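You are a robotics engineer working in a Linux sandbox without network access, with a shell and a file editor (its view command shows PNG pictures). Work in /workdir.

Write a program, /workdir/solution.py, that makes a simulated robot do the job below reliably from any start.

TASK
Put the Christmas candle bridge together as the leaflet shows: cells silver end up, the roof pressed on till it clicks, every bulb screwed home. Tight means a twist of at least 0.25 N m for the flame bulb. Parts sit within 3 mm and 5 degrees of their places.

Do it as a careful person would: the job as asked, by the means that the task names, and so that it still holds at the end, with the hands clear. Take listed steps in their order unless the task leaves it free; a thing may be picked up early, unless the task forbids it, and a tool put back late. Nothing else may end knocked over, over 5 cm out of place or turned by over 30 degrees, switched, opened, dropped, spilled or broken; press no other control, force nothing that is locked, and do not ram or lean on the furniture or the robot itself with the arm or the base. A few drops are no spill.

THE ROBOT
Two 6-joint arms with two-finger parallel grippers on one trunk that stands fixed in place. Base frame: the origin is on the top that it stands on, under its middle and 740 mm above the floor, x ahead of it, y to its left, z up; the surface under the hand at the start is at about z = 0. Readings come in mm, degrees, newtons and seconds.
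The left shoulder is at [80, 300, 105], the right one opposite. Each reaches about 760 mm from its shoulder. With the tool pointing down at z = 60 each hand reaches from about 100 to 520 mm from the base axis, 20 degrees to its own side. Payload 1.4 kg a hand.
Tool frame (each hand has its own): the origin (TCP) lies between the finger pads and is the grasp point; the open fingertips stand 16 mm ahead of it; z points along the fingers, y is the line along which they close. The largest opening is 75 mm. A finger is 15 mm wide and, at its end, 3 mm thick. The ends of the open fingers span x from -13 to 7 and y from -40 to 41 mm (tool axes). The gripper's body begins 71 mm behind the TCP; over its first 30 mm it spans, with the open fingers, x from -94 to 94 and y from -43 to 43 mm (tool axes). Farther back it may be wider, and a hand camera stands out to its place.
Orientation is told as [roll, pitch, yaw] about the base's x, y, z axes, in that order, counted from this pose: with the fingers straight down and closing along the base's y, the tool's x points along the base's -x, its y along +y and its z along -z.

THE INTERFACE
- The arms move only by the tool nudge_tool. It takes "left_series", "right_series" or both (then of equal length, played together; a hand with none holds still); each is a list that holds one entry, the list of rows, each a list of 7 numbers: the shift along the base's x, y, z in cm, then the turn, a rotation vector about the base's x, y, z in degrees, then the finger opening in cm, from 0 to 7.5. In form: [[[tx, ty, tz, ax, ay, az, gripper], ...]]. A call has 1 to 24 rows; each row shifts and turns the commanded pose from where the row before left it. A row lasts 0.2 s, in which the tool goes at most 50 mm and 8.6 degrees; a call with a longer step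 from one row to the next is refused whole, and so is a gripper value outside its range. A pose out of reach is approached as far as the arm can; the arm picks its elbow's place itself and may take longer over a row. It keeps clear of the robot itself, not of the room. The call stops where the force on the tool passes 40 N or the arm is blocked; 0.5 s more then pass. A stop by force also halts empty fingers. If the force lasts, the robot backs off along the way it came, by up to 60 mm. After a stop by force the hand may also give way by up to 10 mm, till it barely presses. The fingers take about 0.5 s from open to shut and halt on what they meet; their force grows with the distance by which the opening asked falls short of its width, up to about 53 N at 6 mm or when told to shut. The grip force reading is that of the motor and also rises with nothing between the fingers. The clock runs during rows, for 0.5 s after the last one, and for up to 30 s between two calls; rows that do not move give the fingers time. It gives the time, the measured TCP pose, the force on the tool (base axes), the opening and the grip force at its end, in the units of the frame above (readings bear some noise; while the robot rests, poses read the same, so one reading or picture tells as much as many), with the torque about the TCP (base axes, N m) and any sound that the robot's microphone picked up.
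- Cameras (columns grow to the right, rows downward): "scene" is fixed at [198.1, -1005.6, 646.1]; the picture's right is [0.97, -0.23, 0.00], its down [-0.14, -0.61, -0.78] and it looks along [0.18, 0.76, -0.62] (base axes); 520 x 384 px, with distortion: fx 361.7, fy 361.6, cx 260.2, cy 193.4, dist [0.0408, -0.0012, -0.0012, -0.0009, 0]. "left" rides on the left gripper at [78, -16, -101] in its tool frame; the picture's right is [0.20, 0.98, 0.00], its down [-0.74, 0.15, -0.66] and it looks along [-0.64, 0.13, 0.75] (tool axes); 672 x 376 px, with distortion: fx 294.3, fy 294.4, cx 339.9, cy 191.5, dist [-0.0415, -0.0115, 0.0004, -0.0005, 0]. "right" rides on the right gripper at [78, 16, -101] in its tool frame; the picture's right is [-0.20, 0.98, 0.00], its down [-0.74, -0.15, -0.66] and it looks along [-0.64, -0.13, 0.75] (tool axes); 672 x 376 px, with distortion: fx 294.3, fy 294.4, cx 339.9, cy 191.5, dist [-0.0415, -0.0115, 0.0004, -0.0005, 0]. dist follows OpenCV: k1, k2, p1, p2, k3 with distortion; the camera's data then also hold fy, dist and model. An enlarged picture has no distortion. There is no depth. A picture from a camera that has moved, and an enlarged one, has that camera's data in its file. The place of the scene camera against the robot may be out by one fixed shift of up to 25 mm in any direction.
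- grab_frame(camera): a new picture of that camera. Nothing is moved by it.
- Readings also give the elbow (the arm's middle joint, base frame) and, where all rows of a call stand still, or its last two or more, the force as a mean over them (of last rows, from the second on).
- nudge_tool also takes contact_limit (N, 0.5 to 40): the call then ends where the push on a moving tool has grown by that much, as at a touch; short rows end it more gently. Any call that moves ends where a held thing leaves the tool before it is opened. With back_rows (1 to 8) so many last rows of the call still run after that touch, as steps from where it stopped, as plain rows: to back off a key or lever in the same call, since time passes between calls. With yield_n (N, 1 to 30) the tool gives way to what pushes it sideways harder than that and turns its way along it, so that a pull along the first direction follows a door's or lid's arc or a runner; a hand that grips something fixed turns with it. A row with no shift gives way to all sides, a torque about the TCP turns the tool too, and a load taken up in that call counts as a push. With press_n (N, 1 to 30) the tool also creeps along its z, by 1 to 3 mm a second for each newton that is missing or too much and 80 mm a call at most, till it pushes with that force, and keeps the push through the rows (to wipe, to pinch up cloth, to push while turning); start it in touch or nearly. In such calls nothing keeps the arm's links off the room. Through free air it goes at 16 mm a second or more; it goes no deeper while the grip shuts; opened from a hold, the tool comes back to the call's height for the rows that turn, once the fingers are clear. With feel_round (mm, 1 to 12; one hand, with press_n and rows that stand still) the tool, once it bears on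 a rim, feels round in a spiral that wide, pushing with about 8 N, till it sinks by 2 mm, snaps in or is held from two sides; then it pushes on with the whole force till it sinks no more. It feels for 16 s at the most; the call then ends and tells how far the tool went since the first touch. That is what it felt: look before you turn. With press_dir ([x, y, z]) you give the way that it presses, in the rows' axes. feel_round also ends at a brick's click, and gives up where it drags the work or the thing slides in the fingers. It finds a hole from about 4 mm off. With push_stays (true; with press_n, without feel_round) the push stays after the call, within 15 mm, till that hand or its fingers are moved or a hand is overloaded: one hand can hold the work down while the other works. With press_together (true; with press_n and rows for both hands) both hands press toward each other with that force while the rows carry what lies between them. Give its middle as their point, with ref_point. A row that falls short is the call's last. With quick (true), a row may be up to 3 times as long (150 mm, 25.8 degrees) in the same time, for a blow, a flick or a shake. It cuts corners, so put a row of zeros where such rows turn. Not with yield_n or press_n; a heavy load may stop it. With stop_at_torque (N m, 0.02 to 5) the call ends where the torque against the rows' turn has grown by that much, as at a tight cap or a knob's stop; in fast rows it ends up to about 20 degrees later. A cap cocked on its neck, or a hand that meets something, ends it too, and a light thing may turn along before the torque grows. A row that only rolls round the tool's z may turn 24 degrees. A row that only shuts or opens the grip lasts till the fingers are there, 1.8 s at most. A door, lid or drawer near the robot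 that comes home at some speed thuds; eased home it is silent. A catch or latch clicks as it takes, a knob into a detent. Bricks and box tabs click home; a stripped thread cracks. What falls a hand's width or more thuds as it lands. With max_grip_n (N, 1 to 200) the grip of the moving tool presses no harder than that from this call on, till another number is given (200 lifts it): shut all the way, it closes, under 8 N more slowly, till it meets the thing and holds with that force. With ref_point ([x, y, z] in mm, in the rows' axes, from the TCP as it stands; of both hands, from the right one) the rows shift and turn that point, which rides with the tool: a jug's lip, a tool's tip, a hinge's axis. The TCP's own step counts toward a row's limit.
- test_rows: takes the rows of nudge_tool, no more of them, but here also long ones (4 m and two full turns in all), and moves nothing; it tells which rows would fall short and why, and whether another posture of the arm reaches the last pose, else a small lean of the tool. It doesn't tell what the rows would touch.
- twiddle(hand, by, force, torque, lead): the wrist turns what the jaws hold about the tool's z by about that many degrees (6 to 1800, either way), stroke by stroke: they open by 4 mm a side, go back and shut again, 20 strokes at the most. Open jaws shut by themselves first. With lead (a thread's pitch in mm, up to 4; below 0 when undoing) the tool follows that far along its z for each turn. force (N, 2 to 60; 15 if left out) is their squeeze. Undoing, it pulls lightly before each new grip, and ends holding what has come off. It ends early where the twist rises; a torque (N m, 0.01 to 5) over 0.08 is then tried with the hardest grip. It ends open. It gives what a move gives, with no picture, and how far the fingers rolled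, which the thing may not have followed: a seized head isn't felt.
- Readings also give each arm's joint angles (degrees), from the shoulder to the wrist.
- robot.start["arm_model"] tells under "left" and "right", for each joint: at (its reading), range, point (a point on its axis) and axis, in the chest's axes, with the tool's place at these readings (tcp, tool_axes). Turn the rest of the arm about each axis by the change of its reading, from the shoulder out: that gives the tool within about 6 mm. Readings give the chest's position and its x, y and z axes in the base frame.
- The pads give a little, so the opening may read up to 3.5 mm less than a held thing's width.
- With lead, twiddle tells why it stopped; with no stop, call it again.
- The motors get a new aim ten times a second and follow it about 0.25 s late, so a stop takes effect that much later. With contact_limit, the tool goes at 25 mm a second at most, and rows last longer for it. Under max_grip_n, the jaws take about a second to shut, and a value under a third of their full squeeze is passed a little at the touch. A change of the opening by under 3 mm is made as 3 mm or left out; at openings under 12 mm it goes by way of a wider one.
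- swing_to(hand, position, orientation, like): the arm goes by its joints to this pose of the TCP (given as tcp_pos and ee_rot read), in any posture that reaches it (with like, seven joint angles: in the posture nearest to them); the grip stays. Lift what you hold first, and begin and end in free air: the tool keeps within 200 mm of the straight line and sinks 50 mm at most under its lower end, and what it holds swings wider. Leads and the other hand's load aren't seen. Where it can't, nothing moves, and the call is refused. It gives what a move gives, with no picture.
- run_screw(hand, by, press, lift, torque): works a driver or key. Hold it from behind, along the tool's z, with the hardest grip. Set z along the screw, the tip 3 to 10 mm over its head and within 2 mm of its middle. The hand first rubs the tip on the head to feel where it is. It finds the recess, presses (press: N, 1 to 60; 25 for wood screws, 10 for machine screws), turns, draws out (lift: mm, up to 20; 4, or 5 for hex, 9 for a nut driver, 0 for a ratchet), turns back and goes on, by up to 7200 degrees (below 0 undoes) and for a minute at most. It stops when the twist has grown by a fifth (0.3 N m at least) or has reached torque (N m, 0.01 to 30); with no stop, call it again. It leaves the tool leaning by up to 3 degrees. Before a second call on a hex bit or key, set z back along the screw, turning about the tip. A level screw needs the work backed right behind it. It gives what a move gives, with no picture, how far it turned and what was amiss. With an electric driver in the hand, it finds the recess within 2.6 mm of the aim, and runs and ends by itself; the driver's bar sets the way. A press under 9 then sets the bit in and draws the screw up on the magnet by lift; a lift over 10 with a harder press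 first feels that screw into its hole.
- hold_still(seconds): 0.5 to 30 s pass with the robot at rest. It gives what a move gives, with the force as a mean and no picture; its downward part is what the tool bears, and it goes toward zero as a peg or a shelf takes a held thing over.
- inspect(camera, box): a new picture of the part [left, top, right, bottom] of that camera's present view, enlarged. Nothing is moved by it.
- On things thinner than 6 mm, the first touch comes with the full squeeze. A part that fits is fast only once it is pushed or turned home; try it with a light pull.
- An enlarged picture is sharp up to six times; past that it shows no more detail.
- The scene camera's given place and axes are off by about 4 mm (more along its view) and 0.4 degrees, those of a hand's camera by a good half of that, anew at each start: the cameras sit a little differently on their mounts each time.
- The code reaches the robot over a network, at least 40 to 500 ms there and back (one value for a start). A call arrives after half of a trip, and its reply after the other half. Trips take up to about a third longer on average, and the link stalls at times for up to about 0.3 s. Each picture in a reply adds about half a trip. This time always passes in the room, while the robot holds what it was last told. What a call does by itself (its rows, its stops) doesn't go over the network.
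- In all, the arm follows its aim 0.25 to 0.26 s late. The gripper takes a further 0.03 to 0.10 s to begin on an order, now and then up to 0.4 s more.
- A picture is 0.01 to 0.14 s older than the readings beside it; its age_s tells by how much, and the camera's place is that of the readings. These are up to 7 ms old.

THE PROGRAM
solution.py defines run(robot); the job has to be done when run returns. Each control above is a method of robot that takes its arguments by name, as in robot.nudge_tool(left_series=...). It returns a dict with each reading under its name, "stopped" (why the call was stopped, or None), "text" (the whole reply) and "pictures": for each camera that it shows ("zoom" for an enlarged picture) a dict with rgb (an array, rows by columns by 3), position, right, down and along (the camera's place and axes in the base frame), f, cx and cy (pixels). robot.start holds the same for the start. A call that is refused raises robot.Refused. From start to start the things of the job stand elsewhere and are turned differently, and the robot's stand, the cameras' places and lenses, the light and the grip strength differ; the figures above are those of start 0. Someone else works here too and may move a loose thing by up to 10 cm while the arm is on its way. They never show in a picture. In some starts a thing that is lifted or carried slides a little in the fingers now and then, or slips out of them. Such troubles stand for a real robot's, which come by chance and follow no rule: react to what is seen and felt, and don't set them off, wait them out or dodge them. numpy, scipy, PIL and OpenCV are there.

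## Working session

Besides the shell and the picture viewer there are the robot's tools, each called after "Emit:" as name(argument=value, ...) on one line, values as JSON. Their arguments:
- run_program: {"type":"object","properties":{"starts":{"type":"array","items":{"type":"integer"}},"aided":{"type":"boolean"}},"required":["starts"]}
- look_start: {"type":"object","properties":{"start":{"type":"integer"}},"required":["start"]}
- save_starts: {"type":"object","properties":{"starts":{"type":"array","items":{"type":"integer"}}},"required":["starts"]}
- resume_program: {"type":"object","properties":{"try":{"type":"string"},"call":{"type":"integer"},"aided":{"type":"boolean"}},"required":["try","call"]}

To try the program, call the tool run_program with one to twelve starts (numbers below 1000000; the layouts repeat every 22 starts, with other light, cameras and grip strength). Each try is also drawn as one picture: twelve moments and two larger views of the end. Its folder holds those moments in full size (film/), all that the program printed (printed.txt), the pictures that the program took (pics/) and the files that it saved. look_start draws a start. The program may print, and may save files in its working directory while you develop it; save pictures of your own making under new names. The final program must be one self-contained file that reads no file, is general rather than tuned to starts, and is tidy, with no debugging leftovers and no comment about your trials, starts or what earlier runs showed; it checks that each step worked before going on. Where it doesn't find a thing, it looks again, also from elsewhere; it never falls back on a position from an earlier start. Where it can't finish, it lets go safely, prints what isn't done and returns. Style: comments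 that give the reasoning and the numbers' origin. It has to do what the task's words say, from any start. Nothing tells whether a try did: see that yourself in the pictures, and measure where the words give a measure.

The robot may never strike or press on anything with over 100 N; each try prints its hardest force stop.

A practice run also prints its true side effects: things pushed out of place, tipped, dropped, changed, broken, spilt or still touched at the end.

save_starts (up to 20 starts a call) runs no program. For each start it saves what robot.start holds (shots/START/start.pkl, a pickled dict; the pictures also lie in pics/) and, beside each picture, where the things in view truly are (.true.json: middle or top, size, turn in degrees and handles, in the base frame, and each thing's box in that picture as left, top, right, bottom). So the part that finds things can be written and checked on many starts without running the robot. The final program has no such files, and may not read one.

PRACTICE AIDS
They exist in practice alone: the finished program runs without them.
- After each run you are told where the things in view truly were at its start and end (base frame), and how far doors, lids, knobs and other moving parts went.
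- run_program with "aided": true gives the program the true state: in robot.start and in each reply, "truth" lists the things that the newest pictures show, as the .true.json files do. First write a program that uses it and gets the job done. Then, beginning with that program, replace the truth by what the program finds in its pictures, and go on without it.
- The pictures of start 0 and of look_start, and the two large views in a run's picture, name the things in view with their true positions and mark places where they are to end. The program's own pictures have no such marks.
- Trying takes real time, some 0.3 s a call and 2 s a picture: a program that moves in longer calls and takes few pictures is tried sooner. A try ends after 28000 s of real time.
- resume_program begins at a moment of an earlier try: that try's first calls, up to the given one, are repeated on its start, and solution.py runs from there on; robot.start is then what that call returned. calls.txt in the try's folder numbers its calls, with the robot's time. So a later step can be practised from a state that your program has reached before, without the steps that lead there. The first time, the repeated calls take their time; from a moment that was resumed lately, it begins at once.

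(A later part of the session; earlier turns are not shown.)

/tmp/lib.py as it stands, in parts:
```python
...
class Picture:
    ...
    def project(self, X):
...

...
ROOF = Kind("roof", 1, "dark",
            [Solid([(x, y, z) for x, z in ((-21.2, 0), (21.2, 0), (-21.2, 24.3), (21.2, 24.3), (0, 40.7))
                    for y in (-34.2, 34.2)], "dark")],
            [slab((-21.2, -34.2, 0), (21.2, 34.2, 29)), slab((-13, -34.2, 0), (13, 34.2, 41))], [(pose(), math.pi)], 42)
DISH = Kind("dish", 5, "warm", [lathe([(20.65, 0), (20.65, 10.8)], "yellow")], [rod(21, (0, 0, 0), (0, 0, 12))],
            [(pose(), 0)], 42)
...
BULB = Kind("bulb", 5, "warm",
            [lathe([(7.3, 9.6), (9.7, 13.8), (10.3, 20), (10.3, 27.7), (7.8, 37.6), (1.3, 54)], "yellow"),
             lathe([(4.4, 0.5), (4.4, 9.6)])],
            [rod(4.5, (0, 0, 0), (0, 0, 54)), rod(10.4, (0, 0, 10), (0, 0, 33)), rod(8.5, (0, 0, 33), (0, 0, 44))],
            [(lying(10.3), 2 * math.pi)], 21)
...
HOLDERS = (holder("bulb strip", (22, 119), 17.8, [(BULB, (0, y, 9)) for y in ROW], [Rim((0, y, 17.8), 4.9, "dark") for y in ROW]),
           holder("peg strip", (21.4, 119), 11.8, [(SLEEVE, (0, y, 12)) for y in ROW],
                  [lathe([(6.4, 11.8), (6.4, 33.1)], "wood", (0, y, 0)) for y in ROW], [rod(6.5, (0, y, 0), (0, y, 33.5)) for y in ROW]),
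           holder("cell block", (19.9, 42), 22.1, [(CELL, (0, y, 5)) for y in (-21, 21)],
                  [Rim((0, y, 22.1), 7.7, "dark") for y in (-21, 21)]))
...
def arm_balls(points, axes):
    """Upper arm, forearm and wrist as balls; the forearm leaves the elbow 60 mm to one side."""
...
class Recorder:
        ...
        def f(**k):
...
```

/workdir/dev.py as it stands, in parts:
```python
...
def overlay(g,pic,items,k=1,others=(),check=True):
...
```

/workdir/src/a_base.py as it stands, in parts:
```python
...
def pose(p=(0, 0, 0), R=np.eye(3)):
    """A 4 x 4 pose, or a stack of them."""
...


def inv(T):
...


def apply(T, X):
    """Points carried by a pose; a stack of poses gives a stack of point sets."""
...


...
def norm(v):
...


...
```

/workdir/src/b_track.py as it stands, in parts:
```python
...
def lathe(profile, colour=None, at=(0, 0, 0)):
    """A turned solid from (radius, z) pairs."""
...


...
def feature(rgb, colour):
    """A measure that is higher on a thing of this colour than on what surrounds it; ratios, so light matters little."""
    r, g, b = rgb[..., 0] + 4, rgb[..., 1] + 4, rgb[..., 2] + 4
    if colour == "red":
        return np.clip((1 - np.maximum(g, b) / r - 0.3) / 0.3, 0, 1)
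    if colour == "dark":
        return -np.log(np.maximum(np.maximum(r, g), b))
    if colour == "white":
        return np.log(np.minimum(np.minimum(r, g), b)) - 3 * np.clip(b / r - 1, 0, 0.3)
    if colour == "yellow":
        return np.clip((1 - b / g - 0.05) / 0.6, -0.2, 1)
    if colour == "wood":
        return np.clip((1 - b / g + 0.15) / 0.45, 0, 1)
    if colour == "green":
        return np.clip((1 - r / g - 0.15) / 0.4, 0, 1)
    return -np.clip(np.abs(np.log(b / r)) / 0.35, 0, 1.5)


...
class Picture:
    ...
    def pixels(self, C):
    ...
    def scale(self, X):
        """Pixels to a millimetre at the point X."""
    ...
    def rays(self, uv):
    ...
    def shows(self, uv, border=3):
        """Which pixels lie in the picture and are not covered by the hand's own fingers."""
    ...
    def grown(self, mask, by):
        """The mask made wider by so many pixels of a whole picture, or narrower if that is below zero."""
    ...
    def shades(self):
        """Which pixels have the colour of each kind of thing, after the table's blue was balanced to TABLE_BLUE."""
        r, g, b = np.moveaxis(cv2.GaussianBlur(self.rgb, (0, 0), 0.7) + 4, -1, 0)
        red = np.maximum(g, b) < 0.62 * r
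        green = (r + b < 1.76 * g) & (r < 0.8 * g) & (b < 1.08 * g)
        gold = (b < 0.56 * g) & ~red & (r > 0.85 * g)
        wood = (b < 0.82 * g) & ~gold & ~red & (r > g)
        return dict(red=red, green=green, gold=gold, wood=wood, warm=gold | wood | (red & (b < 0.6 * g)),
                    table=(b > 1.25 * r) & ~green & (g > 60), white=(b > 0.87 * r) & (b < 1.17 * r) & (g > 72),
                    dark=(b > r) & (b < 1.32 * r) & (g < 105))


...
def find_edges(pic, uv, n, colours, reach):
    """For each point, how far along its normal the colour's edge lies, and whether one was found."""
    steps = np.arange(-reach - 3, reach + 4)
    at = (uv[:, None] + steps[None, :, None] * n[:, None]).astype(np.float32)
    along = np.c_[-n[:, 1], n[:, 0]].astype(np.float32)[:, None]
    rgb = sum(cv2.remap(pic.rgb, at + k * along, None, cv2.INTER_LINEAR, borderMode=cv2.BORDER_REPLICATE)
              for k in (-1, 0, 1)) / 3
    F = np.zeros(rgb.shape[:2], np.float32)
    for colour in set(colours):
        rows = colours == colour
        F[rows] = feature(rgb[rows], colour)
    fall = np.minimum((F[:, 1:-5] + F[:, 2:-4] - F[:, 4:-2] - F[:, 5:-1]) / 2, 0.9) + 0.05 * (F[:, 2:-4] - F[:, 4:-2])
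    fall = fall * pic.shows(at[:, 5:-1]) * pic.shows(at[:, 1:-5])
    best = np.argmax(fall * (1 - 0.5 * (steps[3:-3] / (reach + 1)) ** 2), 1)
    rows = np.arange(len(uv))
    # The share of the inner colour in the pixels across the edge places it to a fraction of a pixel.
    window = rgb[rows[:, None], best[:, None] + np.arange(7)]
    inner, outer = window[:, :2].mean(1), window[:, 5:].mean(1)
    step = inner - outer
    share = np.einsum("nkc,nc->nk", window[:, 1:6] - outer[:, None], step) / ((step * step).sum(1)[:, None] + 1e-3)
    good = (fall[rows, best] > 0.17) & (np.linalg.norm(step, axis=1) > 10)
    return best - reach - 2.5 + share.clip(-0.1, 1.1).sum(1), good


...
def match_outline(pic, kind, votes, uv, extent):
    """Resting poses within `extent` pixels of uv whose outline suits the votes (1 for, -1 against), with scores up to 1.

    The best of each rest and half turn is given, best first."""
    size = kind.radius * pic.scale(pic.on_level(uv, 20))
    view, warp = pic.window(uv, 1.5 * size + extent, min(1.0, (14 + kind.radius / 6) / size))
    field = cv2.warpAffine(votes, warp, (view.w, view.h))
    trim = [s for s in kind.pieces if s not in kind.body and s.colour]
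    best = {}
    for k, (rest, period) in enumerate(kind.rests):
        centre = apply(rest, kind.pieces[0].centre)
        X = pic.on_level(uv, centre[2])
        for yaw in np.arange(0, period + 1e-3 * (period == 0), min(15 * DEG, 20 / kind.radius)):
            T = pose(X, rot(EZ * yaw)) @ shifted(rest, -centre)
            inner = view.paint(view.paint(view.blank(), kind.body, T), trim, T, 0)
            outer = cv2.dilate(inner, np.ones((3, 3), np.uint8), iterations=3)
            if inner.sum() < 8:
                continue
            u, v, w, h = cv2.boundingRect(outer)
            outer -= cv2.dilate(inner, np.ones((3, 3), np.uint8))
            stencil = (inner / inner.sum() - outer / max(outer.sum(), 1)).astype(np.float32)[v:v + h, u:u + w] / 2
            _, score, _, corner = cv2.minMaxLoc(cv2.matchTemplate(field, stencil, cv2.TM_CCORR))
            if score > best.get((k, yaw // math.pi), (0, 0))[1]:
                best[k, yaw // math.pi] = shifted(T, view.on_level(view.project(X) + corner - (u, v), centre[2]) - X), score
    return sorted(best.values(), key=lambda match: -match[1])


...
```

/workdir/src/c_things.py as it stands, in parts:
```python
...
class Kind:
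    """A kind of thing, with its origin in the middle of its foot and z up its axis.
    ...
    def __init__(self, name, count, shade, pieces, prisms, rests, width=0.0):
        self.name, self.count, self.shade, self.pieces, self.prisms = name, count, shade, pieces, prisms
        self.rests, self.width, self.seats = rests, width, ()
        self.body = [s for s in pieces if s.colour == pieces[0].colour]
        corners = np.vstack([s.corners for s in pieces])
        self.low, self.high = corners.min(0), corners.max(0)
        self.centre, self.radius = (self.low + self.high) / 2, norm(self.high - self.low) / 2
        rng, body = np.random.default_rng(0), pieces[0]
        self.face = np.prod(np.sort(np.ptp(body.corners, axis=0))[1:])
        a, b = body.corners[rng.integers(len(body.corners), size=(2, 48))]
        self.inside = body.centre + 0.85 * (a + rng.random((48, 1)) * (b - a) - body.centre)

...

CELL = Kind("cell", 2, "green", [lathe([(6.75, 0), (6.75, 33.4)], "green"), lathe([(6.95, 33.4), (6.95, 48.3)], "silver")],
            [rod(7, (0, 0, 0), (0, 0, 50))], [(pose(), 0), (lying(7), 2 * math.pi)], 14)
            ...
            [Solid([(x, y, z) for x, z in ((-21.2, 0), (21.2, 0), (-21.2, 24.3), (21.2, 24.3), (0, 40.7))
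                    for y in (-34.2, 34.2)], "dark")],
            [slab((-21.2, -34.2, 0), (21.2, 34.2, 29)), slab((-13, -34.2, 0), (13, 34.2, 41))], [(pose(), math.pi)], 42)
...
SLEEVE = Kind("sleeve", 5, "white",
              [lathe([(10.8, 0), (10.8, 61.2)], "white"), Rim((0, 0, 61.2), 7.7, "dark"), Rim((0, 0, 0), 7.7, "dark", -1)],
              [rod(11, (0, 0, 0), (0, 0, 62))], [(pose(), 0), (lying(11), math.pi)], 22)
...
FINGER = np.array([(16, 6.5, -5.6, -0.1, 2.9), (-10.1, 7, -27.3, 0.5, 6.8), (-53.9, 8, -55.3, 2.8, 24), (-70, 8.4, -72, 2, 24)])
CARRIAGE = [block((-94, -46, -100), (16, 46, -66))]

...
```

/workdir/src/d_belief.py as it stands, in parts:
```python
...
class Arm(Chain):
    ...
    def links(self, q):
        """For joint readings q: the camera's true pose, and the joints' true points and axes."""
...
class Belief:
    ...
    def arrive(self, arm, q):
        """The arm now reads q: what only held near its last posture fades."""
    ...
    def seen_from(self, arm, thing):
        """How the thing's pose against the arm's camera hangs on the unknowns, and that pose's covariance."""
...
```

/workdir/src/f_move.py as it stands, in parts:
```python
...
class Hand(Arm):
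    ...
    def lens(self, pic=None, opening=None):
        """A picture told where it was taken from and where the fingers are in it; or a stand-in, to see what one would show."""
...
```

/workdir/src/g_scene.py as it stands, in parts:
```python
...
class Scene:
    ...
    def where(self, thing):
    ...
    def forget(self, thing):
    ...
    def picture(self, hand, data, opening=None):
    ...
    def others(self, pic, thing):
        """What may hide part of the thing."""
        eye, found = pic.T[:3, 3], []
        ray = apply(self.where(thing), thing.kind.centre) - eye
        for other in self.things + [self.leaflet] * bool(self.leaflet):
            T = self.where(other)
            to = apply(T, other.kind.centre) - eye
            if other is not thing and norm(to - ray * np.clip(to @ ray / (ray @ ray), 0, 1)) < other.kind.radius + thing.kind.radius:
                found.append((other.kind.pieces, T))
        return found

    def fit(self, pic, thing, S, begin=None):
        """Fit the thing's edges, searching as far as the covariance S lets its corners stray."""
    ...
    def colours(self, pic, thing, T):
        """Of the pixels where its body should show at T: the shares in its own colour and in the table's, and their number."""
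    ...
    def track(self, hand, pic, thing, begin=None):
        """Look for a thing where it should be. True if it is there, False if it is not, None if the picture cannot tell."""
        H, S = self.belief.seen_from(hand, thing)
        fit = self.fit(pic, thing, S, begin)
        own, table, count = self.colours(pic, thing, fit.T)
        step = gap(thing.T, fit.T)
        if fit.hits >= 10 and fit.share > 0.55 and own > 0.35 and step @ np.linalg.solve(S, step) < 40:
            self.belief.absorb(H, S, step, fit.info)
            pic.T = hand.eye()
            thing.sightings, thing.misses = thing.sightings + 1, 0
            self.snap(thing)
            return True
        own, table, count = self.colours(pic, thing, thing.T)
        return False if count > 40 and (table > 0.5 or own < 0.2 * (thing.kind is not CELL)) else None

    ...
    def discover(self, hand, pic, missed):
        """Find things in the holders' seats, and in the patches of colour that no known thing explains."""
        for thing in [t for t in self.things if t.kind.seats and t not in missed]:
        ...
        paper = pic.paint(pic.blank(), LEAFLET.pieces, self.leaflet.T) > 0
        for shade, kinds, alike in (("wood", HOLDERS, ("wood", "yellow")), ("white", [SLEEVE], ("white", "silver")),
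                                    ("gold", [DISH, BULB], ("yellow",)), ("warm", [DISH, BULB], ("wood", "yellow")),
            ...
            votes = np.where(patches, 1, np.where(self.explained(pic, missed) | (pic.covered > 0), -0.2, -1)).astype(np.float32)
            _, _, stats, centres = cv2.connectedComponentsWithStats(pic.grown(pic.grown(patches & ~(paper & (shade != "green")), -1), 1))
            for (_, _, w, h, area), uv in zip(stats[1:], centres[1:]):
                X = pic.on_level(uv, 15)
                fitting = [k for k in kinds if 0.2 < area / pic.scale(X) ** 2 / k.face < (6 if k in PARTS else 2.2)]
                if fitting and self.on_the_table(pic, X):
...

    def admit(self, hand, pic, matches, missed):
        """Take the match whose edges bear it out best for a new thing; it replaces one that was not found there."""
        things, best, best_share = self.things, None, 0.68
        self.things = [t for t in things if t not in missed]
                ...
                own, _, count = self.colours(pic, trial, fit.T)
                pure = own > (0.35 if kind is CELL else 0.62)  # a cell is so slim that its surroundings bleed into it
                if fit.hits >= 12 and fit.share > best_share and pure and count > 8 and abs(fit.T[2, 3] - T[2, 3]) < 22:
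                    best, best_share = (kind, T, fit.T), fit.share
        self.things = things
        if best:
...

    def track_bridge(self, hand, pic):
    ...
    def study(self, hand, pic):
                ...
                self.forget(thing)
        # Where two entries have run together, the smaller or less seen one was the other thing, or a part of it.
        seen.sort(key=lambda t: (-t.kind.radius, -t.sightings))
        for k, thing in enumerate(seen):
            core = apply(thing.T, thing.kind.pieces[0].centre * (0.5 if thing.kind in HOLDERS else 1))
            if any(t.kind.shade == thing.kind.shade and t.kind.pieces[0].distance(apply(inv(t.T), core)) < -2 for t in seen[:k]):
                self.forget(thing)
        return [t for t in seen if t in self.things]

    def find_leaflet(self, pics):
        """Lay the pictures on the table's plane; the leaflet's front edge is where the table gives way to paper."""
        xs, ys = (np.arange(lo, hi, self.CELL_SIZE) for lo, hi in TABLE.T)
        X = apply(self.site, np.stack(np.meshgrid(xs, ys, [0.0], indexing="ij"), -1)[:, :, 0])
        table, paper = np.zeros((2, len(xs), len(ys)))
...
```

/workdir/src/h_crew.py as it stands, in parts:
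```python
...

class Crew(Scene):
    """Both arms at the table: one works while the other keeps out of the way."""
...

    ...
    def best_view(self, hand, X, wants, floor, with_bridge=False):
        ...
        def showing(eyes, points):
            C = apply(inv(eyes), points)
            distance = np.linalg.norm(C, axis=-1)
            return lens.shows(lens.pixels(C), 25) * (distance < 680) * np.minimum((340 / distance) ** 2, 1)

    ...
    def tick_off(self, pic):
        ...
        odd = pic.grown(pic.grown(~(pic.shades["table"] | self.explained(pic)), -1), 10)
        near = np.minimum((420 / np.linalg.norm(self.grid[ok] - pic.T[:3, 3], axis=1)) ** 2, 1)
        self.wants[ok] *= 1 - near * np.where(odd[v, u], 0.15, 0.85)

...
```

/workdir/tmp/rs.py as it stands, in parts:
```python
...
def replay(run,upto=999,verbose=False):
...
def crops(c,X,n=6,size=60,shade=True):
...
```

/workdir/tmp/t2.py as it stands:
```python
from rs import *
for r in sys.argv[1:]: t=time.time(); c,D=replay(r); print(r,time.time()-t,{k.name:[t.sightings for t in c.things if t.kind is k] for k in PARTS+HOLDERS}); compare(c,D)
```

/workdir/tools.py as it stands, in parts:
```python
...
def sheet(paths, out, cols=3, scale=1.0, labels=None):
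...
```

View /workdir/tmp/a.png

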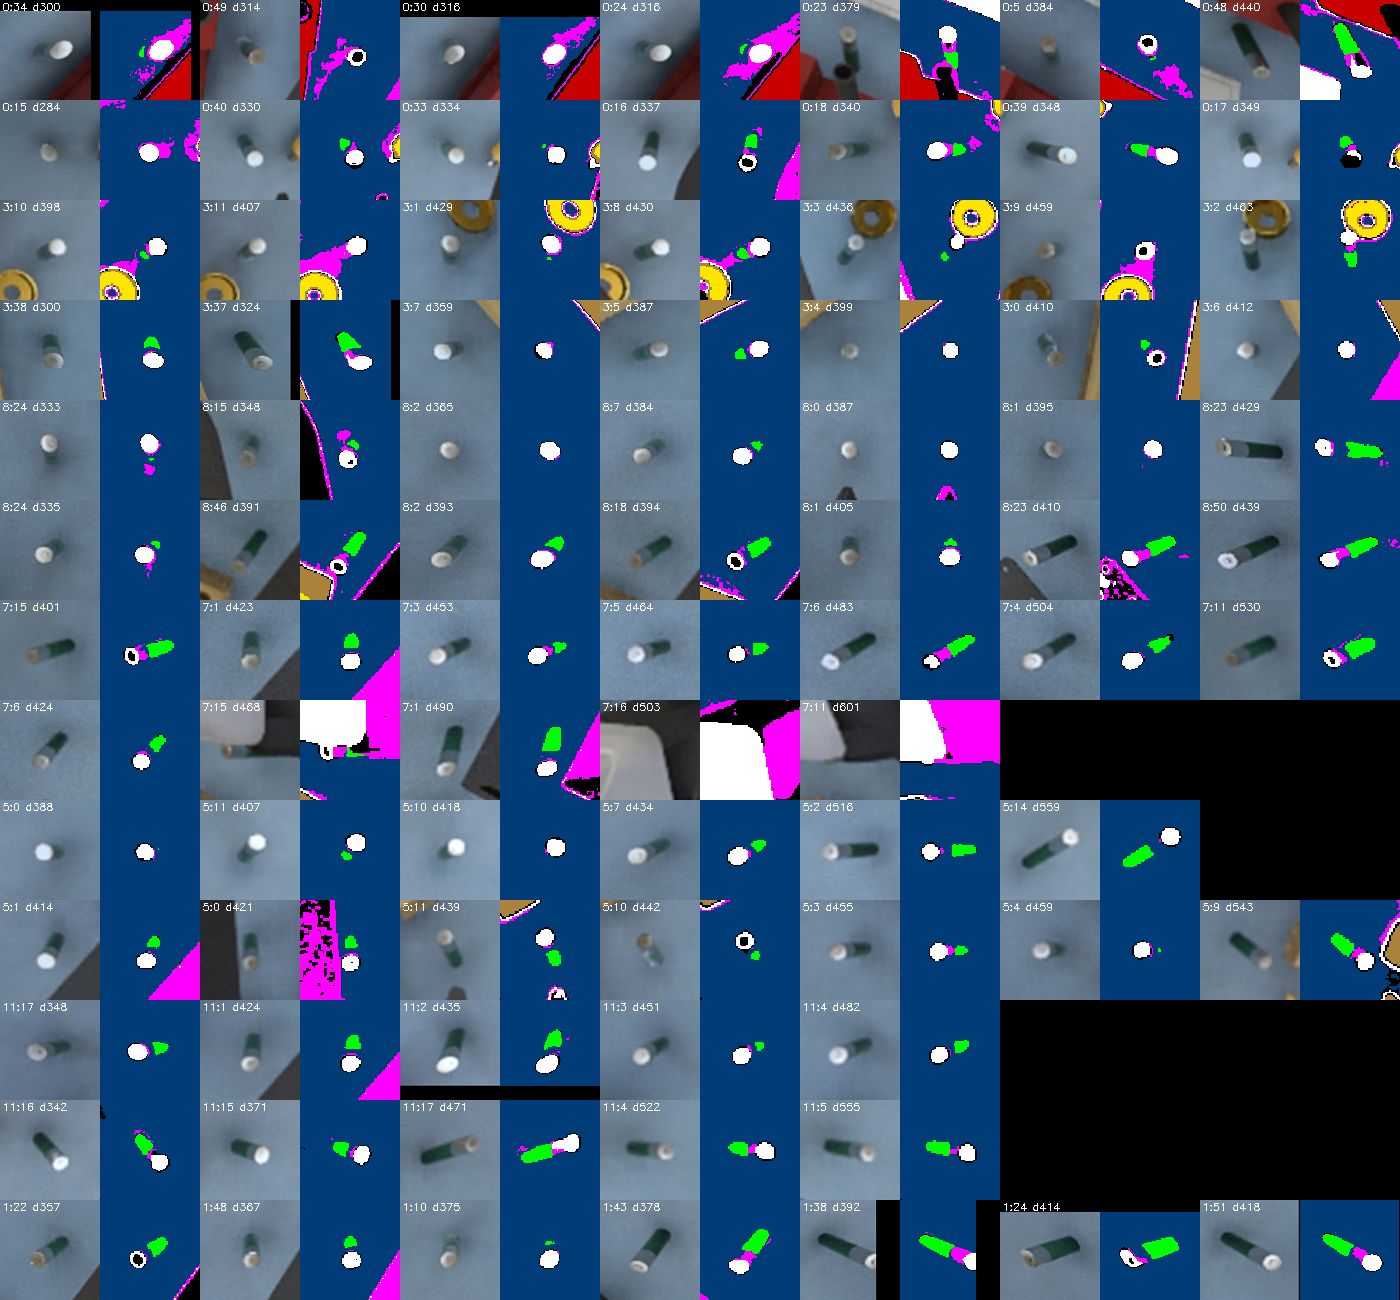

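```bash
cd /workdir && python3 - <<'EOF'
s=open('src/b_track.py').read()
s=s.replace('''        return np.clip((1 - r / g - 0.15) / 0.4, 0, 1)
    return -np.clip(np.abs(np.log(b / r)) / 0.35, 0, 1.5)''','''        return np.clip(1 - r / g, -0.8, 0.5) - np.log(b)  # a cell's shiny edges mirror the table, but darker
    return 0.7 * np.log(g) - np.clip(np.log(b / r) / 0.35, 0, 1)''')
s=s.replace("wood=wood, warm=gold | wood | (red & (b < 0.6 * g)),","wood=wood, warm=gold | wood | (red & (b < 0.6 * g)),\n                    cell=green | ((b > 0.72 * r) & (b < 1.2 * r) & (g > 72)),")
s=s.replace("trim = [s for s in kind.pieces if s not in kind.body and s.colour]","trim = [s for s in kind.pieces if s.colour != kind.pieces[0].colour and s.centre[2] > kind.pieces[0].centre[2]]")
open('src/b_track.py','w').write(s)
s=open('src/c_things.py').read()
s=s.replace('''Kind("cell", 2, "green", [lathe([(6.75, 0), (6.75, 33.4)], "green"), lathe([(6.95, 33.4), (6.95, 48.3)], "silver")],''','''Kind("cell", 2, "cell", [lathe([(6.75, 0), (6.75, 33.4)], "green"), lathe([(6.95, 33.4), (6.95, 47.5)]),
                                lathe([(6.95, 47.5), (6.95, 48.3)], "silver")],''')
s=s.replace("if s.colour == pieces[0].colour]","if s.colour in (pieces[0].colour, \"silver\")]")
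open('src/c_things.py','w').write(s)
s=open('src/g_scene.py').read()
s=s.replace("own < 0.2 * (thing.kind is not CELL))","own < 0.2)")
s=s.replace("(0.35 if kind is CELL else 0.62)","(0.45 if kind is CELL else 0.62)")
s=s.replace('''("white", [SLEEVE], ("white", "silver")),''','''("white", [SLEEVE], ("white", "silver", None)),''')
s=s.replace("pic.grown(pic.grown(patches & ~(paper & (shade != \"green\")), -1), 1))","patches.astype(np.uint8) if shade == \"green\" else pic.grown(pic.grown(patches & ~paper, -1), 1))")
s=s.replace("if 0.2 < area / pic.scale(X) ** 2 / k.face <","if 0.2 < area / pic.scale(X) ** 2 / k.face <")
open('src/g_scene.py','w').write(s)
s=open('src/h_crew.py').read()
s=s.replace('''            return lens.shows(lens.pixels(C), 25) * (distance < 680) * np.minimum((340 / distance) ** 2, 1)''','''            return lens.shows(lens.pixels(C), 25) * (distance < 680) * clarity(points - eyes[:, None, :3, 3])''').replace('''            distance = np.linalg.norm(C, axis=-1)
            return lens.shows(lens.pixels(C), 25) * (distance < 680) *''','''            return lens.shows(lens.pixels(C), 25) *''')
s=s.replace('''        near = np.minimum((420 / np.linalg.norm(self.grid[ok] - pic.T[:3, 3], axis=1)) ** 2, 1)
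        self.wants[ok] *= 1 - near * np.where(odd[v, u], 0.15, 0.85)''','''        self.wants[ok] *= 1 - clarity(self.grid[ok] - pic.T[:3, 3]) * np.where(odd[v, u], 0.15, 0.9)''')
s=s.replace('''class Crew(Scene):''','''def clarity(rays):
    """How well a thing shows at the end of each ray, up to 1: near, and at a slant, since from above a cell is just a dot."""
    distance = np.linalg.norm(rays, axis=-1)
    slant = np.linalg.norm(rays[..., :2], axis=-1) / distance
    return (distance < 680) * np.minimum((380 / distance) ** 2, 1) * np.clip(slant / 0.55, 0.4, 1)


class Crew(Scene):''')
open('src/h_crew.py','w').write(s)
EOF
(./py tmp/t2.py 014_start1 014_start4 014_start10 014_start20 015_start0 015_start2 015_start3 > tmp/o1.txt &  ./py tmp/t2.py 015_start5 015_start7 015_start8 015_start9 015_start11 015_start12 > tmp/o2.txt; wait); cat tmp/o1.txt tmp/o2.txt | cut -c1-330
```

```text
014_start1 11.019923686981201 {'cell': [18, 8], 'roof': [15], 'dish': [17, 16, 15, 15, 18], 'sleeve': [20, 14, 15, 14, 14], 'bulb': [10, 11, 12, 11, 11], 'bulb strip': [20], 'peg strip': [21], 'cell block': [19]}
  median err 0.8 unconfirmed [] extra [('roof', 15, array([ 312., -570.,    0.])), ('bulb', 11, array([ 280., -669.,   10.]))]
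014_start4 11.516002416610718 {'cell': [14, 7], 'roof': [9], 'dish': [18, 16, 17, 14, 18], 'sleeve': [20, 16, 16, 16, 14], 'bulb': [9, 14, 7, 5, 3], 'bulb strip': [11], 'peg strip': [25], 'cell block': [15]}
  median err 0.7 unconfirmed [] extra [('bulb', 7, array([ 345., -731.,   10.])), ('roof', 9, array([ 213., -715.,    0.]))]
014_start10 9.701485395431519 {'cell': [15, 11], 'roof': [8], 'dish': [12, 15, 14, 7, 6], 'sleeve': [16, 7, 9, 9, 5], 'bulb': [12, 16, 15, 15, 12], 'bulb strip': [12], 'peg strip': [15], 'cell block': [18]}
  median err 1.1 unconfirmed [] extra [('roof', 8, array([157., -95.,  -0.]))]
014_start20 6.631347894668579 {'cell': [8, 7], 'roof': [5], 'dish': [11, 12, 11, 17, 12], 'sleeve': [11, 10, 11, 14, 3], 'bulb': [7, 7, 11, 7, 9], 'bulb strip': [9], 'peg strip': [18], 'cell block': [11]}
  median err 1.0 unconfirmed [] extra [('roof', 5, array([ 565., -599.,    0.]))]
015_start0 8.351904392242432 {'cell': [13, 7], 'roof': [6], 'dish': [12, 10, 13, 12, 10], 'sleeve': [11, 4, 9, 11, 10, 8], 'bulb': [7, 7, 11, 6, 8], 'bulb strip': [7], 'peg strip': [18], 'cell block': [13]}
  median err 0.9 unconfirmed [] extra [('sleeve', 4, array([ 491., -613.,   24.])), ('roof', 6, array([ 474., -584.,   -0.]))]
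015_start2 4.55405592918396 {'cell': [3, 7], 'roof': [3], 'dish': [9, 4, 5, 7, 5, 1], 'sleeve': [7, 7, 4, 4, 3], 'bulb': [4, 6, 4, 5, 3], 'bulb strip': [11], 'peg strip': [11], 'cell block': [6]}
  median err 1.0 unconfirmed [('dish', 1)] extra [('bulb', 4, array([ 169., -320.,   10.])), ('roof', 3, array([ 469., -306.,    0.])), ('dish', 1, array([  -6., -704.,   -2.]))]
015_start3 8.311355590820312 {'cell': [10, 5], 'roof': [10], 'dish': [20, 16, 11, 12, 1, 10], 'sleeve': [17, 9, 9, 8, 4], 'bulb': [8, 10, 10, 10, 10], 'bulb strip': [], 'peg strip': [16, 10], 'cell block': [13]}
  median err 1.0 unconfirmed [('dish', 1)] extra [('dish', 1, array([361., 326.,   2.]))]
015_start5 5.310685873031616 {'cell': [8, 5], 'roof': [6], 'dish': [6, 4, 4, 8, 5], 'sleeve': [6, 8, 5, 5, 4], 'bulb': [7, 5, 4, 2, 5, 3], 'bulb strip': [], 'peg strip': [5, 4, 2], 'cell block': [6]}
  median err 0.9 unconfirmed [('bulb', 2), ('peg strip', 2)] extra [('roof', 6, array([ 480., -462.,   -0.])), ('bulb', 2, array([421.,  38.,   9.]))]
015_start7 5.265365123748779 {'cell': [5, 2], 'roof': [3], 'dish': [8, 7, 1, 7, 7, 6], 'sleeve': [6, 6, 6, 6, 6, 1], 'bulb': [4, 3, 3, 6, 6], 'bulb strip': [5], 'peg strip': [8], 'cell block': [8]}
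  median err 0.9 unconfirmed [('dish', 1), ('cell', 2), ('sleeve', 1)] extra [('dish', 1, array([ 245., -459.,    0.])), ('bulb', 3, array([ 400., -826.,   10.])), ('sleeve', 1, array([  98., -592.,   18.])), ('roof', 3, array([ 116., -559.,    0.]))]
015_start8 10.189192771911621 {'cell': [12, 9], 'roof': [2], 'dish': [10, 8, 10, 10, 8], 'sleeve': [13, 6, 8, 7, 8], 'bulb': [12, 11, 13, 8, 9], 'bulb strip': [18], 'peg strip': [15], 'cell block': [14]}
  median err 0.8 unconfirmed [('roof', 2)] extra []
015_start9 5.206369638442993 {'cell': [5, 6], 'roof': [4], 'dish': [5, 6, 4, 7, 6], 'sleeve': [4, 6, 7, 4, 5], 'bulb': [3, 3, 6, 3, 3], 'bulb strip': [], 'peg strip': [9, 5], 'cell block': [6]}
  median err 0.9 unconfirmed [] extra [('bulb', 3, array([ 456., -559.,    8.])), ('roof', 4, array([ 307., -593.,    0.]))]
015_start11 4.934061288833618 {'cell': [4, 5], 'roof': [3], 'dish': [5, 5, 7, 6, 5], 'sleeve': [9, 6, 5, 5, 5], 'bulb': [4, 4, 3, 5, 2, 3], 'bulb strip': [5], 'peg strip': [5], 'cell block': [5]}
  median err 1.0 unconfirmed [('bulb', 2)] extra [('bulb', 2, array([390., -93.,  11.])), ('roof', 3, array([  85., -601.,   -0.]))]
  off drip dish [343. 276.   6.] [-0.95  0.89 -4.38] 4 0 7
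  off flame bulb [ 347. -687.   10.] [-0.39  1.05  1.32] 86 90 3
015_start12 5.635189056396484 {'cell': [6, 7], 'roof': [6], 'dish': [8, 9, 4, 8, 7], 'sleeve': [8, 8, 7, 8, 6], 'bulb': [9, 5, 9, 7, 3], 'bulb strip': [1], 'peg strip': [9], 'cell block': [9]}
  median err 0.9 unconfirmed [('bulb strip', 1)] extra [('roof', 6, array([ 235., -386.,    0.]))]
```

```bash
cd /workdir && cat > tmp/d4.py <<'EOF'
from rs import *
rows=[]
for r in ['015_start0','015_start8','015_start7']:
    c,D=replay(r); t=[t for t in c.things if t.kind is ROOF][0]; rows.append(crops(c,apply(t.T,ROOF.centre),7,60))
cv2.imwrite('tmp/a.png',np.vstack(rows))
EOF
./py tmp/d4.py
```

```text
(no output)
```

View /workdir/tmp/a.png

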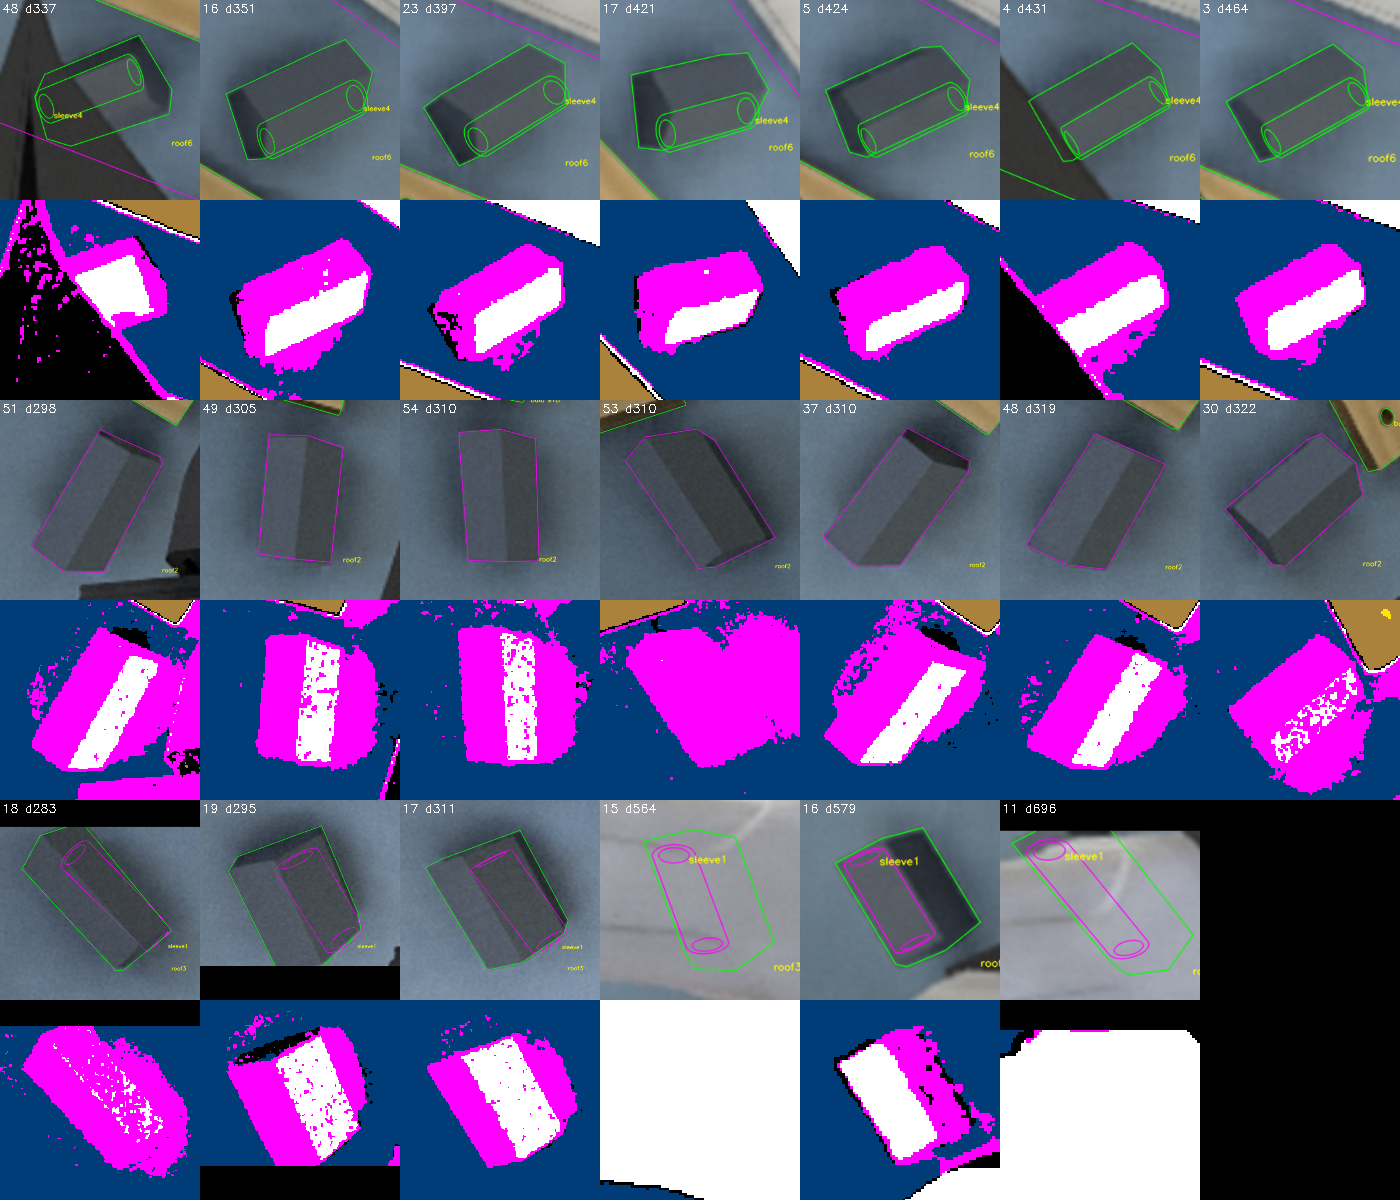

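```bash
cd /workdir && python3 - <<'EOF'
s=open('src/b_track.py').read()
s=s.replace("return -np.log(np.maximum(np.maximum(r, g), b))","return -np.log(np.maximum(r, g)) - 2 * np.clip(np.log(g / r), 0, 0.25)  # a shadow on the table is dark too, but stays blue")
open('src/b_track.py','w').write(s)
s=open('src/g_scene.py').read()
s=s.replace('''(("wood", HOLDERS, ("wood", "yellow")), ("white", [SLEEVE], ("white", "silver", None)),
                                    ("gold", [DISH, BULB], ("yellow",)), ("warm", [DISH, BULB], ("wood", "yellow")),
                                    ("green", [CELL], ("green",)), ("dark", [ROOF], None)):''','''(("wood", HOLDERS, ("wood", "yellow")), ("dark", [ROOF], None), ("green", [CELL], ("green",)),
                                    ("white", [SLEEVE], ("white", "silver", "dark", None)),
                                    ("gold", [DISH, BULB], ("yellow",)), ("warm", [DISH, BULB], ("wood", "yellow"))):''')
s=s.replace("things, best, best_share = self.things, None, 0.68","things, best, best_score = self.things, None, 0")
s=s.replace('''                if fit.hits >= 12 and fit.share > best_share and pure and count > 8 and abs(fit.T[2, 3] - T[2, 3]) < 22:
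                    best, best_share = (kind, T, fit.T), fit.share''','''                score = fit.hits - 0.6 * fit.total
                if fit.hits >= 12 and fit.share > 0.68 and score > best_score and pure and count > 8 and abs(fit.T[2, 3] - T[2, 3]) < 22:
                    best, best_score = (kind, T, fit.T), score''')
a=s.index("        # Where two entries have run together"); b=s.index("        return [t for t in seen if t in self.things]")
s=s[:a]+'''        # Where two entries have run together, the smaller or less seen one was the other thing, or a part of it.
        for thing in seen:
            X = apply(thing.T, thing.kind.inside)
            for other in self.things:
                seated = thing.T[2, 2] > 0.9 and any(kind is thing.kind for kind, _ in other.kind.seats)
                size = round(other.kind.radius / thing.kind.radius - 1)
                if other is not thing and not seated and (size, other.sightings) >= (0, thing.sightings * (size == 0)):
                    Y = apply(inv(self.where(other)), X)
                    if norm(Y[0]) < 2 * other.kind.radius + 60 and (other.kind.pieces[0].distance(Y) < 0).mean() > 0.33:
                        self.forget(thing)
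                        break
'''+s[b:]
open('src/g_scene.py','w').write(s)
EOF
cat > tmp/all.sh <<'EOF'
(./py tmp/t2.py 014_start1 014_start4 014_start10 014_start20 015_start0 015_start2 015_start3 > tmp/o1.txt &  ./py tmp/t2.py 015_start5 015_start7 015_start8 015_start9 015_start11 015_start12 > tmp/o2.txt; wait); cat tmp/o1.txt tmp/o2.txt | tr -d "'" | sed 's/ extra.*//' | cut -c1-250
EOF
sh tmp/all.sh
```

```text
014_start1 10.625603675842285 {cell: [18, 8], roof: [17], dish: [17, 16, 14, 15, 18], sleeve: [20, 14, 15, 14, 14], bulb: [10, 11, 12, 11, 11], bulb strip: [20], peg strip: [21], cell block: [19]}
  median err 0.8 unconfirmed []
014_start4 10.785191059112549 {cell: [13, 7], roof: [9], dish: [18, 16, 17, 14, 18], sleeve: [20, 16, 16, 16, 14], bulb: [9, 14, 7, 5, 5], bulb strip: [12], peg strip: [25], cell block: [15]}
  median err 0.7 unconfirmed []
014_start10 9.858254432678223 {cell: [15, 10], roof: [9], dish: [12, 15, 14, 14, 7], sleeve: [16, 7, 9, 9, 5], bulb: [12, 16, 15, 15, 12], bulb strip: [16], peg strip: [15], cell block: [18]}
  median err 1.1 unconfirmed []
014_start20 6.8152830600738525 {cell: [8, 7], roof: [5], dish: [11, 12, 11, 17, 12], sleeve: [11, 10, 11, 14, 8], bulb: [7, 7, 11, 7, 9], bulb strip: [9], peg strip: [18], cell block: [11]}
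  median err 1.0 unconfirmed []
015_start0 8.99069333076477 {cell: [13, 7], roof: [8], dish: [12, 10, 13, 12, 10], sleeve: [11, 9, 11, 10, 8], bulb: [7, 7, 11, 6, 8], bulb strip: [7], peg strip: [18], cell block: [13]}
  median err 0.9 unconfirmed []
015_start2 5.157357931137085 {cell: [3, 7], roof: [7], dish: [9, 4, 5, 7, 5, 1], sleeve: [7, 7, 4, 4, 3], bulb: [5, 6, 4, 5, 3], bulb strip: [11], peg strip: [11], cell block: [6]}
  median err 1.0 unconfirmed [(dish, 1)]
015_start3 9.395585536956787 {cell: [10, 5], roof: [10], dish: [20, 16, 11, 12, 1, 10], sleeve: [17, 9, 9, 8, 4], bulb: [8, 10, 10, 10, 10], bulb strip: [], peg strip: [16, 10], cell block: [13]}
  median err 1.0 unconfirmed [(dish, 1)]
015_start5 5.168290615081787 {cell: [8, 5], roof: [7], dish: [6, 4, 4, 8, 5], sleeve: [6, 8, 5, 5, 4], bulb: [7, 5, 4, 1, 5, 3], bulb strip: [4], peg strip: [5], cell block: [6]}
  median err 1.0 unconfirmed [(bulb, 1)]
015_start7 5.014841318130493 {cell: [5], roof: [3], dish: [8, 7, 1, 7, 7, 6], sleeve: [6, 6, 6, 6, 6], bulb: [4, 3, 3, 6, 6], bulb strip: [5], peg strip: [8], cell block: [8]}
  MISSING green cell (154.0, -429.0, 25.0) 0
  median err 0.9 unconfirmed [(dish, 1)]
015_start8 9.585105657577515 {cell: [12, 9], roof: [3], dish: [10, 8, 10, 10, 8], sleeve: [13, 6, 8, 7, 8], bulb: [12, 11, 10, 13, 9], bulb strip: [18], peg strip: [15], cell block: [14]}
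  median err 0.7 unconfirmed []
015_start9 4.799678087234497 {cell: [5, 6], roof: [5], dish: [5, 6, 4, 7, 6], sleeve: [4, 6, 4, 7, 5], bulb: [3, 3, 6, 3, 1], bulb strip: [5], peg strip: [9], cell block: [6]}
  median err 1.0 unconfirmed [(bulb, 1)]
015_start11 4.710198402404785 {cell: [4, 5], roof: [3], dish: [5, 5, 7, 6, 5], sleeve: [9, 6, 5, 5, 5], bulb: [4, 4, 3, 5, 2, 3], bulb strip: [5], peg strip: [5], cell block: [5]}
  median err 0.8 unconfirmed [(bulb, 2)]
  off drip dish [343. 276.   6.] [-0.02 -0.29 -4.12] 3 0 7
  off flame bulb [ 347. -687.   10.] [-0.03  0.99  0.65] 86 90 3
015_start12 5.836702108383179 {cell: [6, 7], roof: [6], dish: [8, 9, 4, 8, 7], sleeve: [8, 8, 7, 8, 6], bulb: [9, 5, 9, 7, 3], bulb strip: [11], peg strip: [9], cell block: [9]}
  median err 0.9 unconfirmed []
```

```bash
cd /workdir && python3 - <<'EOF'
s=open('src/g_scene.py').read()
s=s.replace('''        for other in self.things + [self.leaflet] * bool(self.leaflet):
            T = self.where(other)
            to = apply(T, other.kind.centre) - eye
            if other is not thing and norm(to - ray * np.clip(to @ ray / (ray @ ray), 0, 1)) < other.kind.radius + thing.kind.radius:
                found.append((other.kind.pieces, T))
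        return found''','''        there = [(t.kind, self.where(t)) for t in self.things + [self.leaflet] * bool(self.leaflet) if t is not thing]
        for kind, T in there + [(LINK, pose(X)) for hand in self.hands for X in arm_balls(*hand.links(hand.q)[1:])[0]]:
            to = apply(T, kind.centre) - eye
            if norm(to - ray * np.clip(to @ ray / (ray @ ray), 0, 1)) < kind.radius + thing.kind.radius:
                found.append((kind.pieces, T))
        return found''')
open('src/g_scene.py','w').write(s)
s=open('src/c_things.py').read()
s=s.replace('''CARRIAGE = [''','''LINK = Kind("stretch of an arm", 0, None, [lathe([(30, -42), (46, -15), (46, 15), (30, 42)])], [], [])
CARRIAGE = [''')
open('src/c_things.py','w').write(s)
EOF
cat > tmp/d4.py <<'EOF'
from rs import *
c,D=replay('015_start8'); t=[t for t in c.things if t.kind is ROOF][0]; ims=[]
for i in (51,49,54,53,37,48,30):
    h,q,d,h.reply=c.shots[i]; c.belief.arrive(h,q); p=c.picture(h,d); c.track_bridge(h,p); H,S=c.belief.seen_from(h,t); f=c.fit(p,t,S); print(i,f.hits,f.total,c.colours(p,t,f.T))
    u,v=(p.project(apply(t.T,ROOF.centre))*3).astype(int); ims.append(np.pad(overlay(g,p,[(ROOF.pieces,f.T)],3),((200,200),(200,200),(0,0)))[v+20:v+380,u+20:u+380])
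sheet(ims,'tmp/a.png',4)
EOF
./py tmp/d4.py
```

```text
51 19 42 (np.float64(1.0), np.float64(0.3724137931034483), 2900)
49 20 58 (np.float64(1.0), np.float64(0.33557046979865773), 3129)
54 21 63 (np.float64(1.0), np.float64(0.273972602739726), 3650)
53 40 77 (np.float64(1.0), np.float64(0.23648648648648649), 5624)
37 49 73 (np.float64(0.9931506849315068), np.float64(0.3493150684931507), 4818)
48 32 68 (np.float64(1.0), np.float64(0.48), 4200)
30 28 58 (np.float64(0.9864864864864865), np.float64(0.3108108108108108), 3256)
```

View /workdir/tmp/a.png

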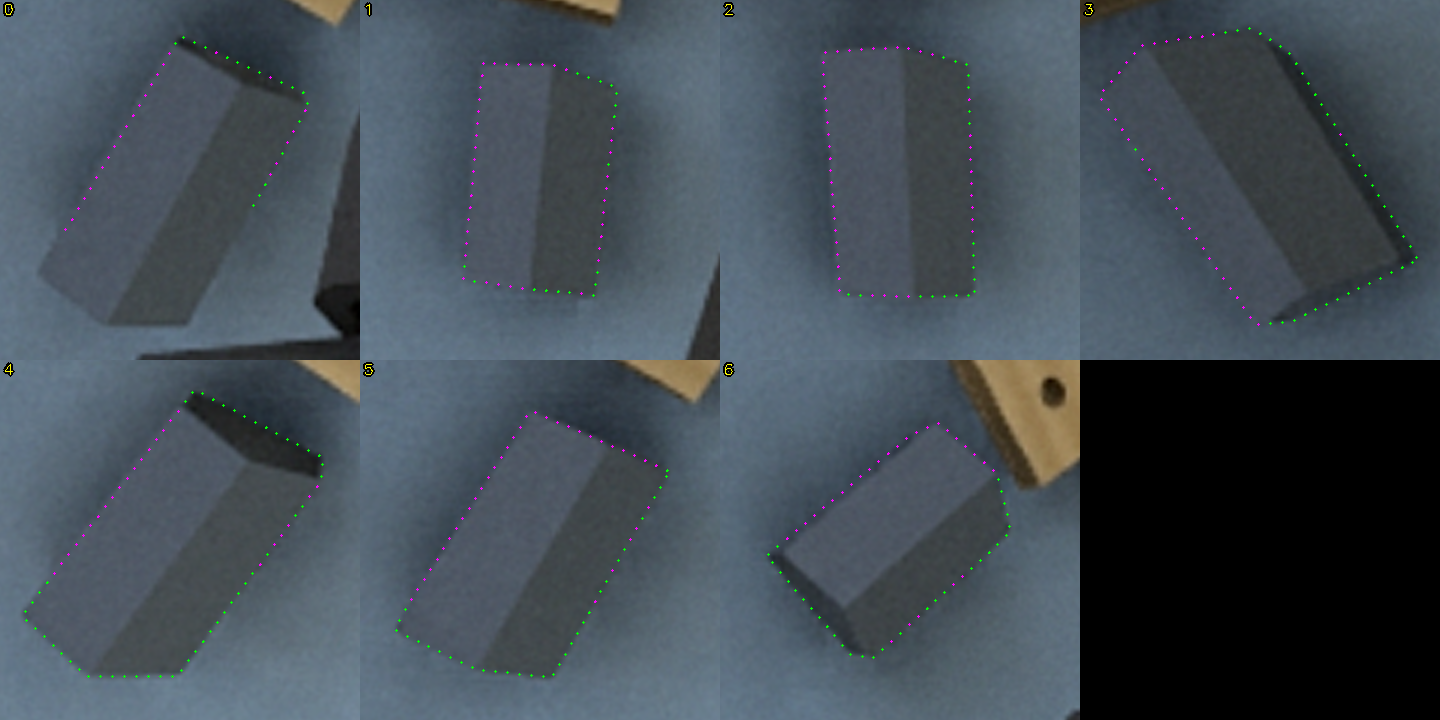

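```bash
cd /workdir && python3 - <<'EOF'
s=open('src/b_track.py').read()
s=s.replace("return -np.log(np.maximum(r, g)) - 2 * np.clip(np.log(g / r), 0, 0.25)  # a shadow on the table is dark too, but stays blue",
"""return -np.log(np.maximum(np.maximum(r, g), b))
    if colour == "slate":  # the roof's shadow on the table is as dark as the roof, but not grey
        return -3 * np.minimum(np.abs(np.log(g / r) - 0.04), 0.25) - 0.4 * np.log(np.maximum(r, g))""")
s=s.replace("(np.linalg.norm(step, axis=1) > 10)","(np.linalg.norm(step, axis=1) > 7)")
open('src/b_track.py','w').write(s)
s=open('src/c_things.py').read()
s=s.replace('''for y in (-34.2, 34.2)], "dark")]''','''for y in (-34.2, 34.2)], "slate")]''')
open('src/c_things.py','w').write(s)
s=open('src/g_scene.py').read()
s=s.replace('''("white", "silver", "dark", None)''','''("white", "silver", "slate", None)''')
open('src/g_scene.py','w').write(s)
EOF
./py tmp/d4.py; sh tmp/all.sh | grep -v median
```

```text
014_start1 13.018476963043213 {cell: [18, 6], roof: [17], dish: [17, 16, 14, 14, 16], sleeve: [20, 13, 14, 14, 12], bulb: [10, 11, 12, 11, 11], bulb strip: [20], peg strip: [21], cell block: [19]}
014_start4 12.597582340240479 {cell: [14, 7], roof: [9], dish: [16, 14, 18, 6, 3], sleeve: [20, 16, 16, 16, 14], bulb: [9, 14, 7, 5, 2], bulb strip: [12], peg strip: [25], cell block: [15]}
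014_start10 11.924593925476074 {cell: [15, 10], roof: [7], dish: [12, 15, 14, 14, 8], sleeve: [16, 7, 9, 9, 5], bulb: [12, 16, 14, 15, 12], bulb strip: [16], peg strip: [15], cell block: [18]}
014_start20 8.167423009872437 {cell: [8, 7], roof: [5], dish: [11, 12, 11, 17, 12], sleeve: [11, 10, 11, 14, 8], bulb: [7, 7, 11, 7, 9], bulb strip: [9], peg strip: [18], cell block: [11]}
015_start0 10.138397693634033 {cell: [13, 7], roof: [8], dish: [12, 10, 13, 12, 10], sleeve: [11, 9, 11, 10, 8], bulb: [7, 7, 11, 6, 8], bulb strip: [7], peg strip: [18], cell block: [13]}
015_start2 5.879959344863892 {cell: [3, 7], roof: [7], dish: [9, 4, 5, 7, 5, 1], sleeve: [7, 7, 4, 4, 3], bulb: [3, 6, 4, 5, 3], bulb strip: [11], peg strip: [11], cell block: [6]}
015_start3 10.860299348831177 {cell: [10, 5], roof: [10], dish: [20, 16, 11, 12, 1, 10], sleeve: [17, 9, 8, 8, 4], bulb: [8, 10, 10, 10, 10], bulb strip: [], peg strip: [16, 10], cell block: [13]}
015_start5 6.710299253463745 {cell: [7, 4], roof: [5], dish: [6, 4, 4, 7, 5], sleeve: [6, 8, 5, 5, 4], bulb: [6, 5, 2, 4, 3], bulb strip: [3], peg strip: [5], cell block: [5]}
  MISSING flame bulb (377.0, -682.0, 10.0) 90
015_start7 6.053609609603882 {cell: [5], roof: [3], dish: [8, 7, 1, 7, 7, 6], sleeve: [6, 6, 6, 7, 6], bulb: [4, 3, 3, 5, 6], bulb strip: [5], peg strip: [8], cell block: [8]}
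  MISSING green cell (154.0, -429.0, 25.0) 0
015_start8 11.844112634658813 {cell: [12, 9], roof: [], dish: [10, 8, 10, 10, 8], sleeve: [13, 6, 8, 7, 8], bulb: [10, 10, 13, 9, 9], bulb strip: [18], peg strip: [15], cell block: [14]}
  MISSING cottage roof (308.0, -551.0, 21.0) 0
015_start9 6.1019580364227295 {cell: [5, 5], roof: [2], dish: [4, 6, 6, 3, 5], sleeve: [4, 6, 5, 6, 2], bulb: [3, 3, 6, 2, 2], bulb strip: [4], peg strip: [8], cell block: [5]}
015_start11 5.793807506561279 {cell: [4, 5], roof: [3], dish: [5, 4, 3, 5, 4], sleeve: [9, 6, 4, 3, 5], bulb: [4, 4, 3, 5, 2, 3], bulb strip: [5], peg strip: [5], cell block: [5]}
  off drip dish [343. 276.   6.] [-0.51  0.4  -4.02] 0 0 5
  off flame bulb [ 347. -687.   10.] [-0.24  0.97  0.9 ] 86 90 3
015_start12 8.529829978942871 {cell: [3, 6], roof: [6], dish: [6, 7, 4, 6, 6], sleeve: [7, 7, 6, 7, 5], bulb: [6, 5, 6, 7, 3], bulb strip: [8], peg strip: [8], cell block: [6]}Traceback (most recent call last):
  File "/workdir/tmp/d4.py", line 2, in <module>
    c,D=replay('015_start8'); t=[t for t in c.things if t.kind is ROOF][0]; ims=[]
                                ~~~~~~~~~~~~~~~~~~~~~~~~~~~~~~~~~~~~~~~^^^
IndexError: list index out of range
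```

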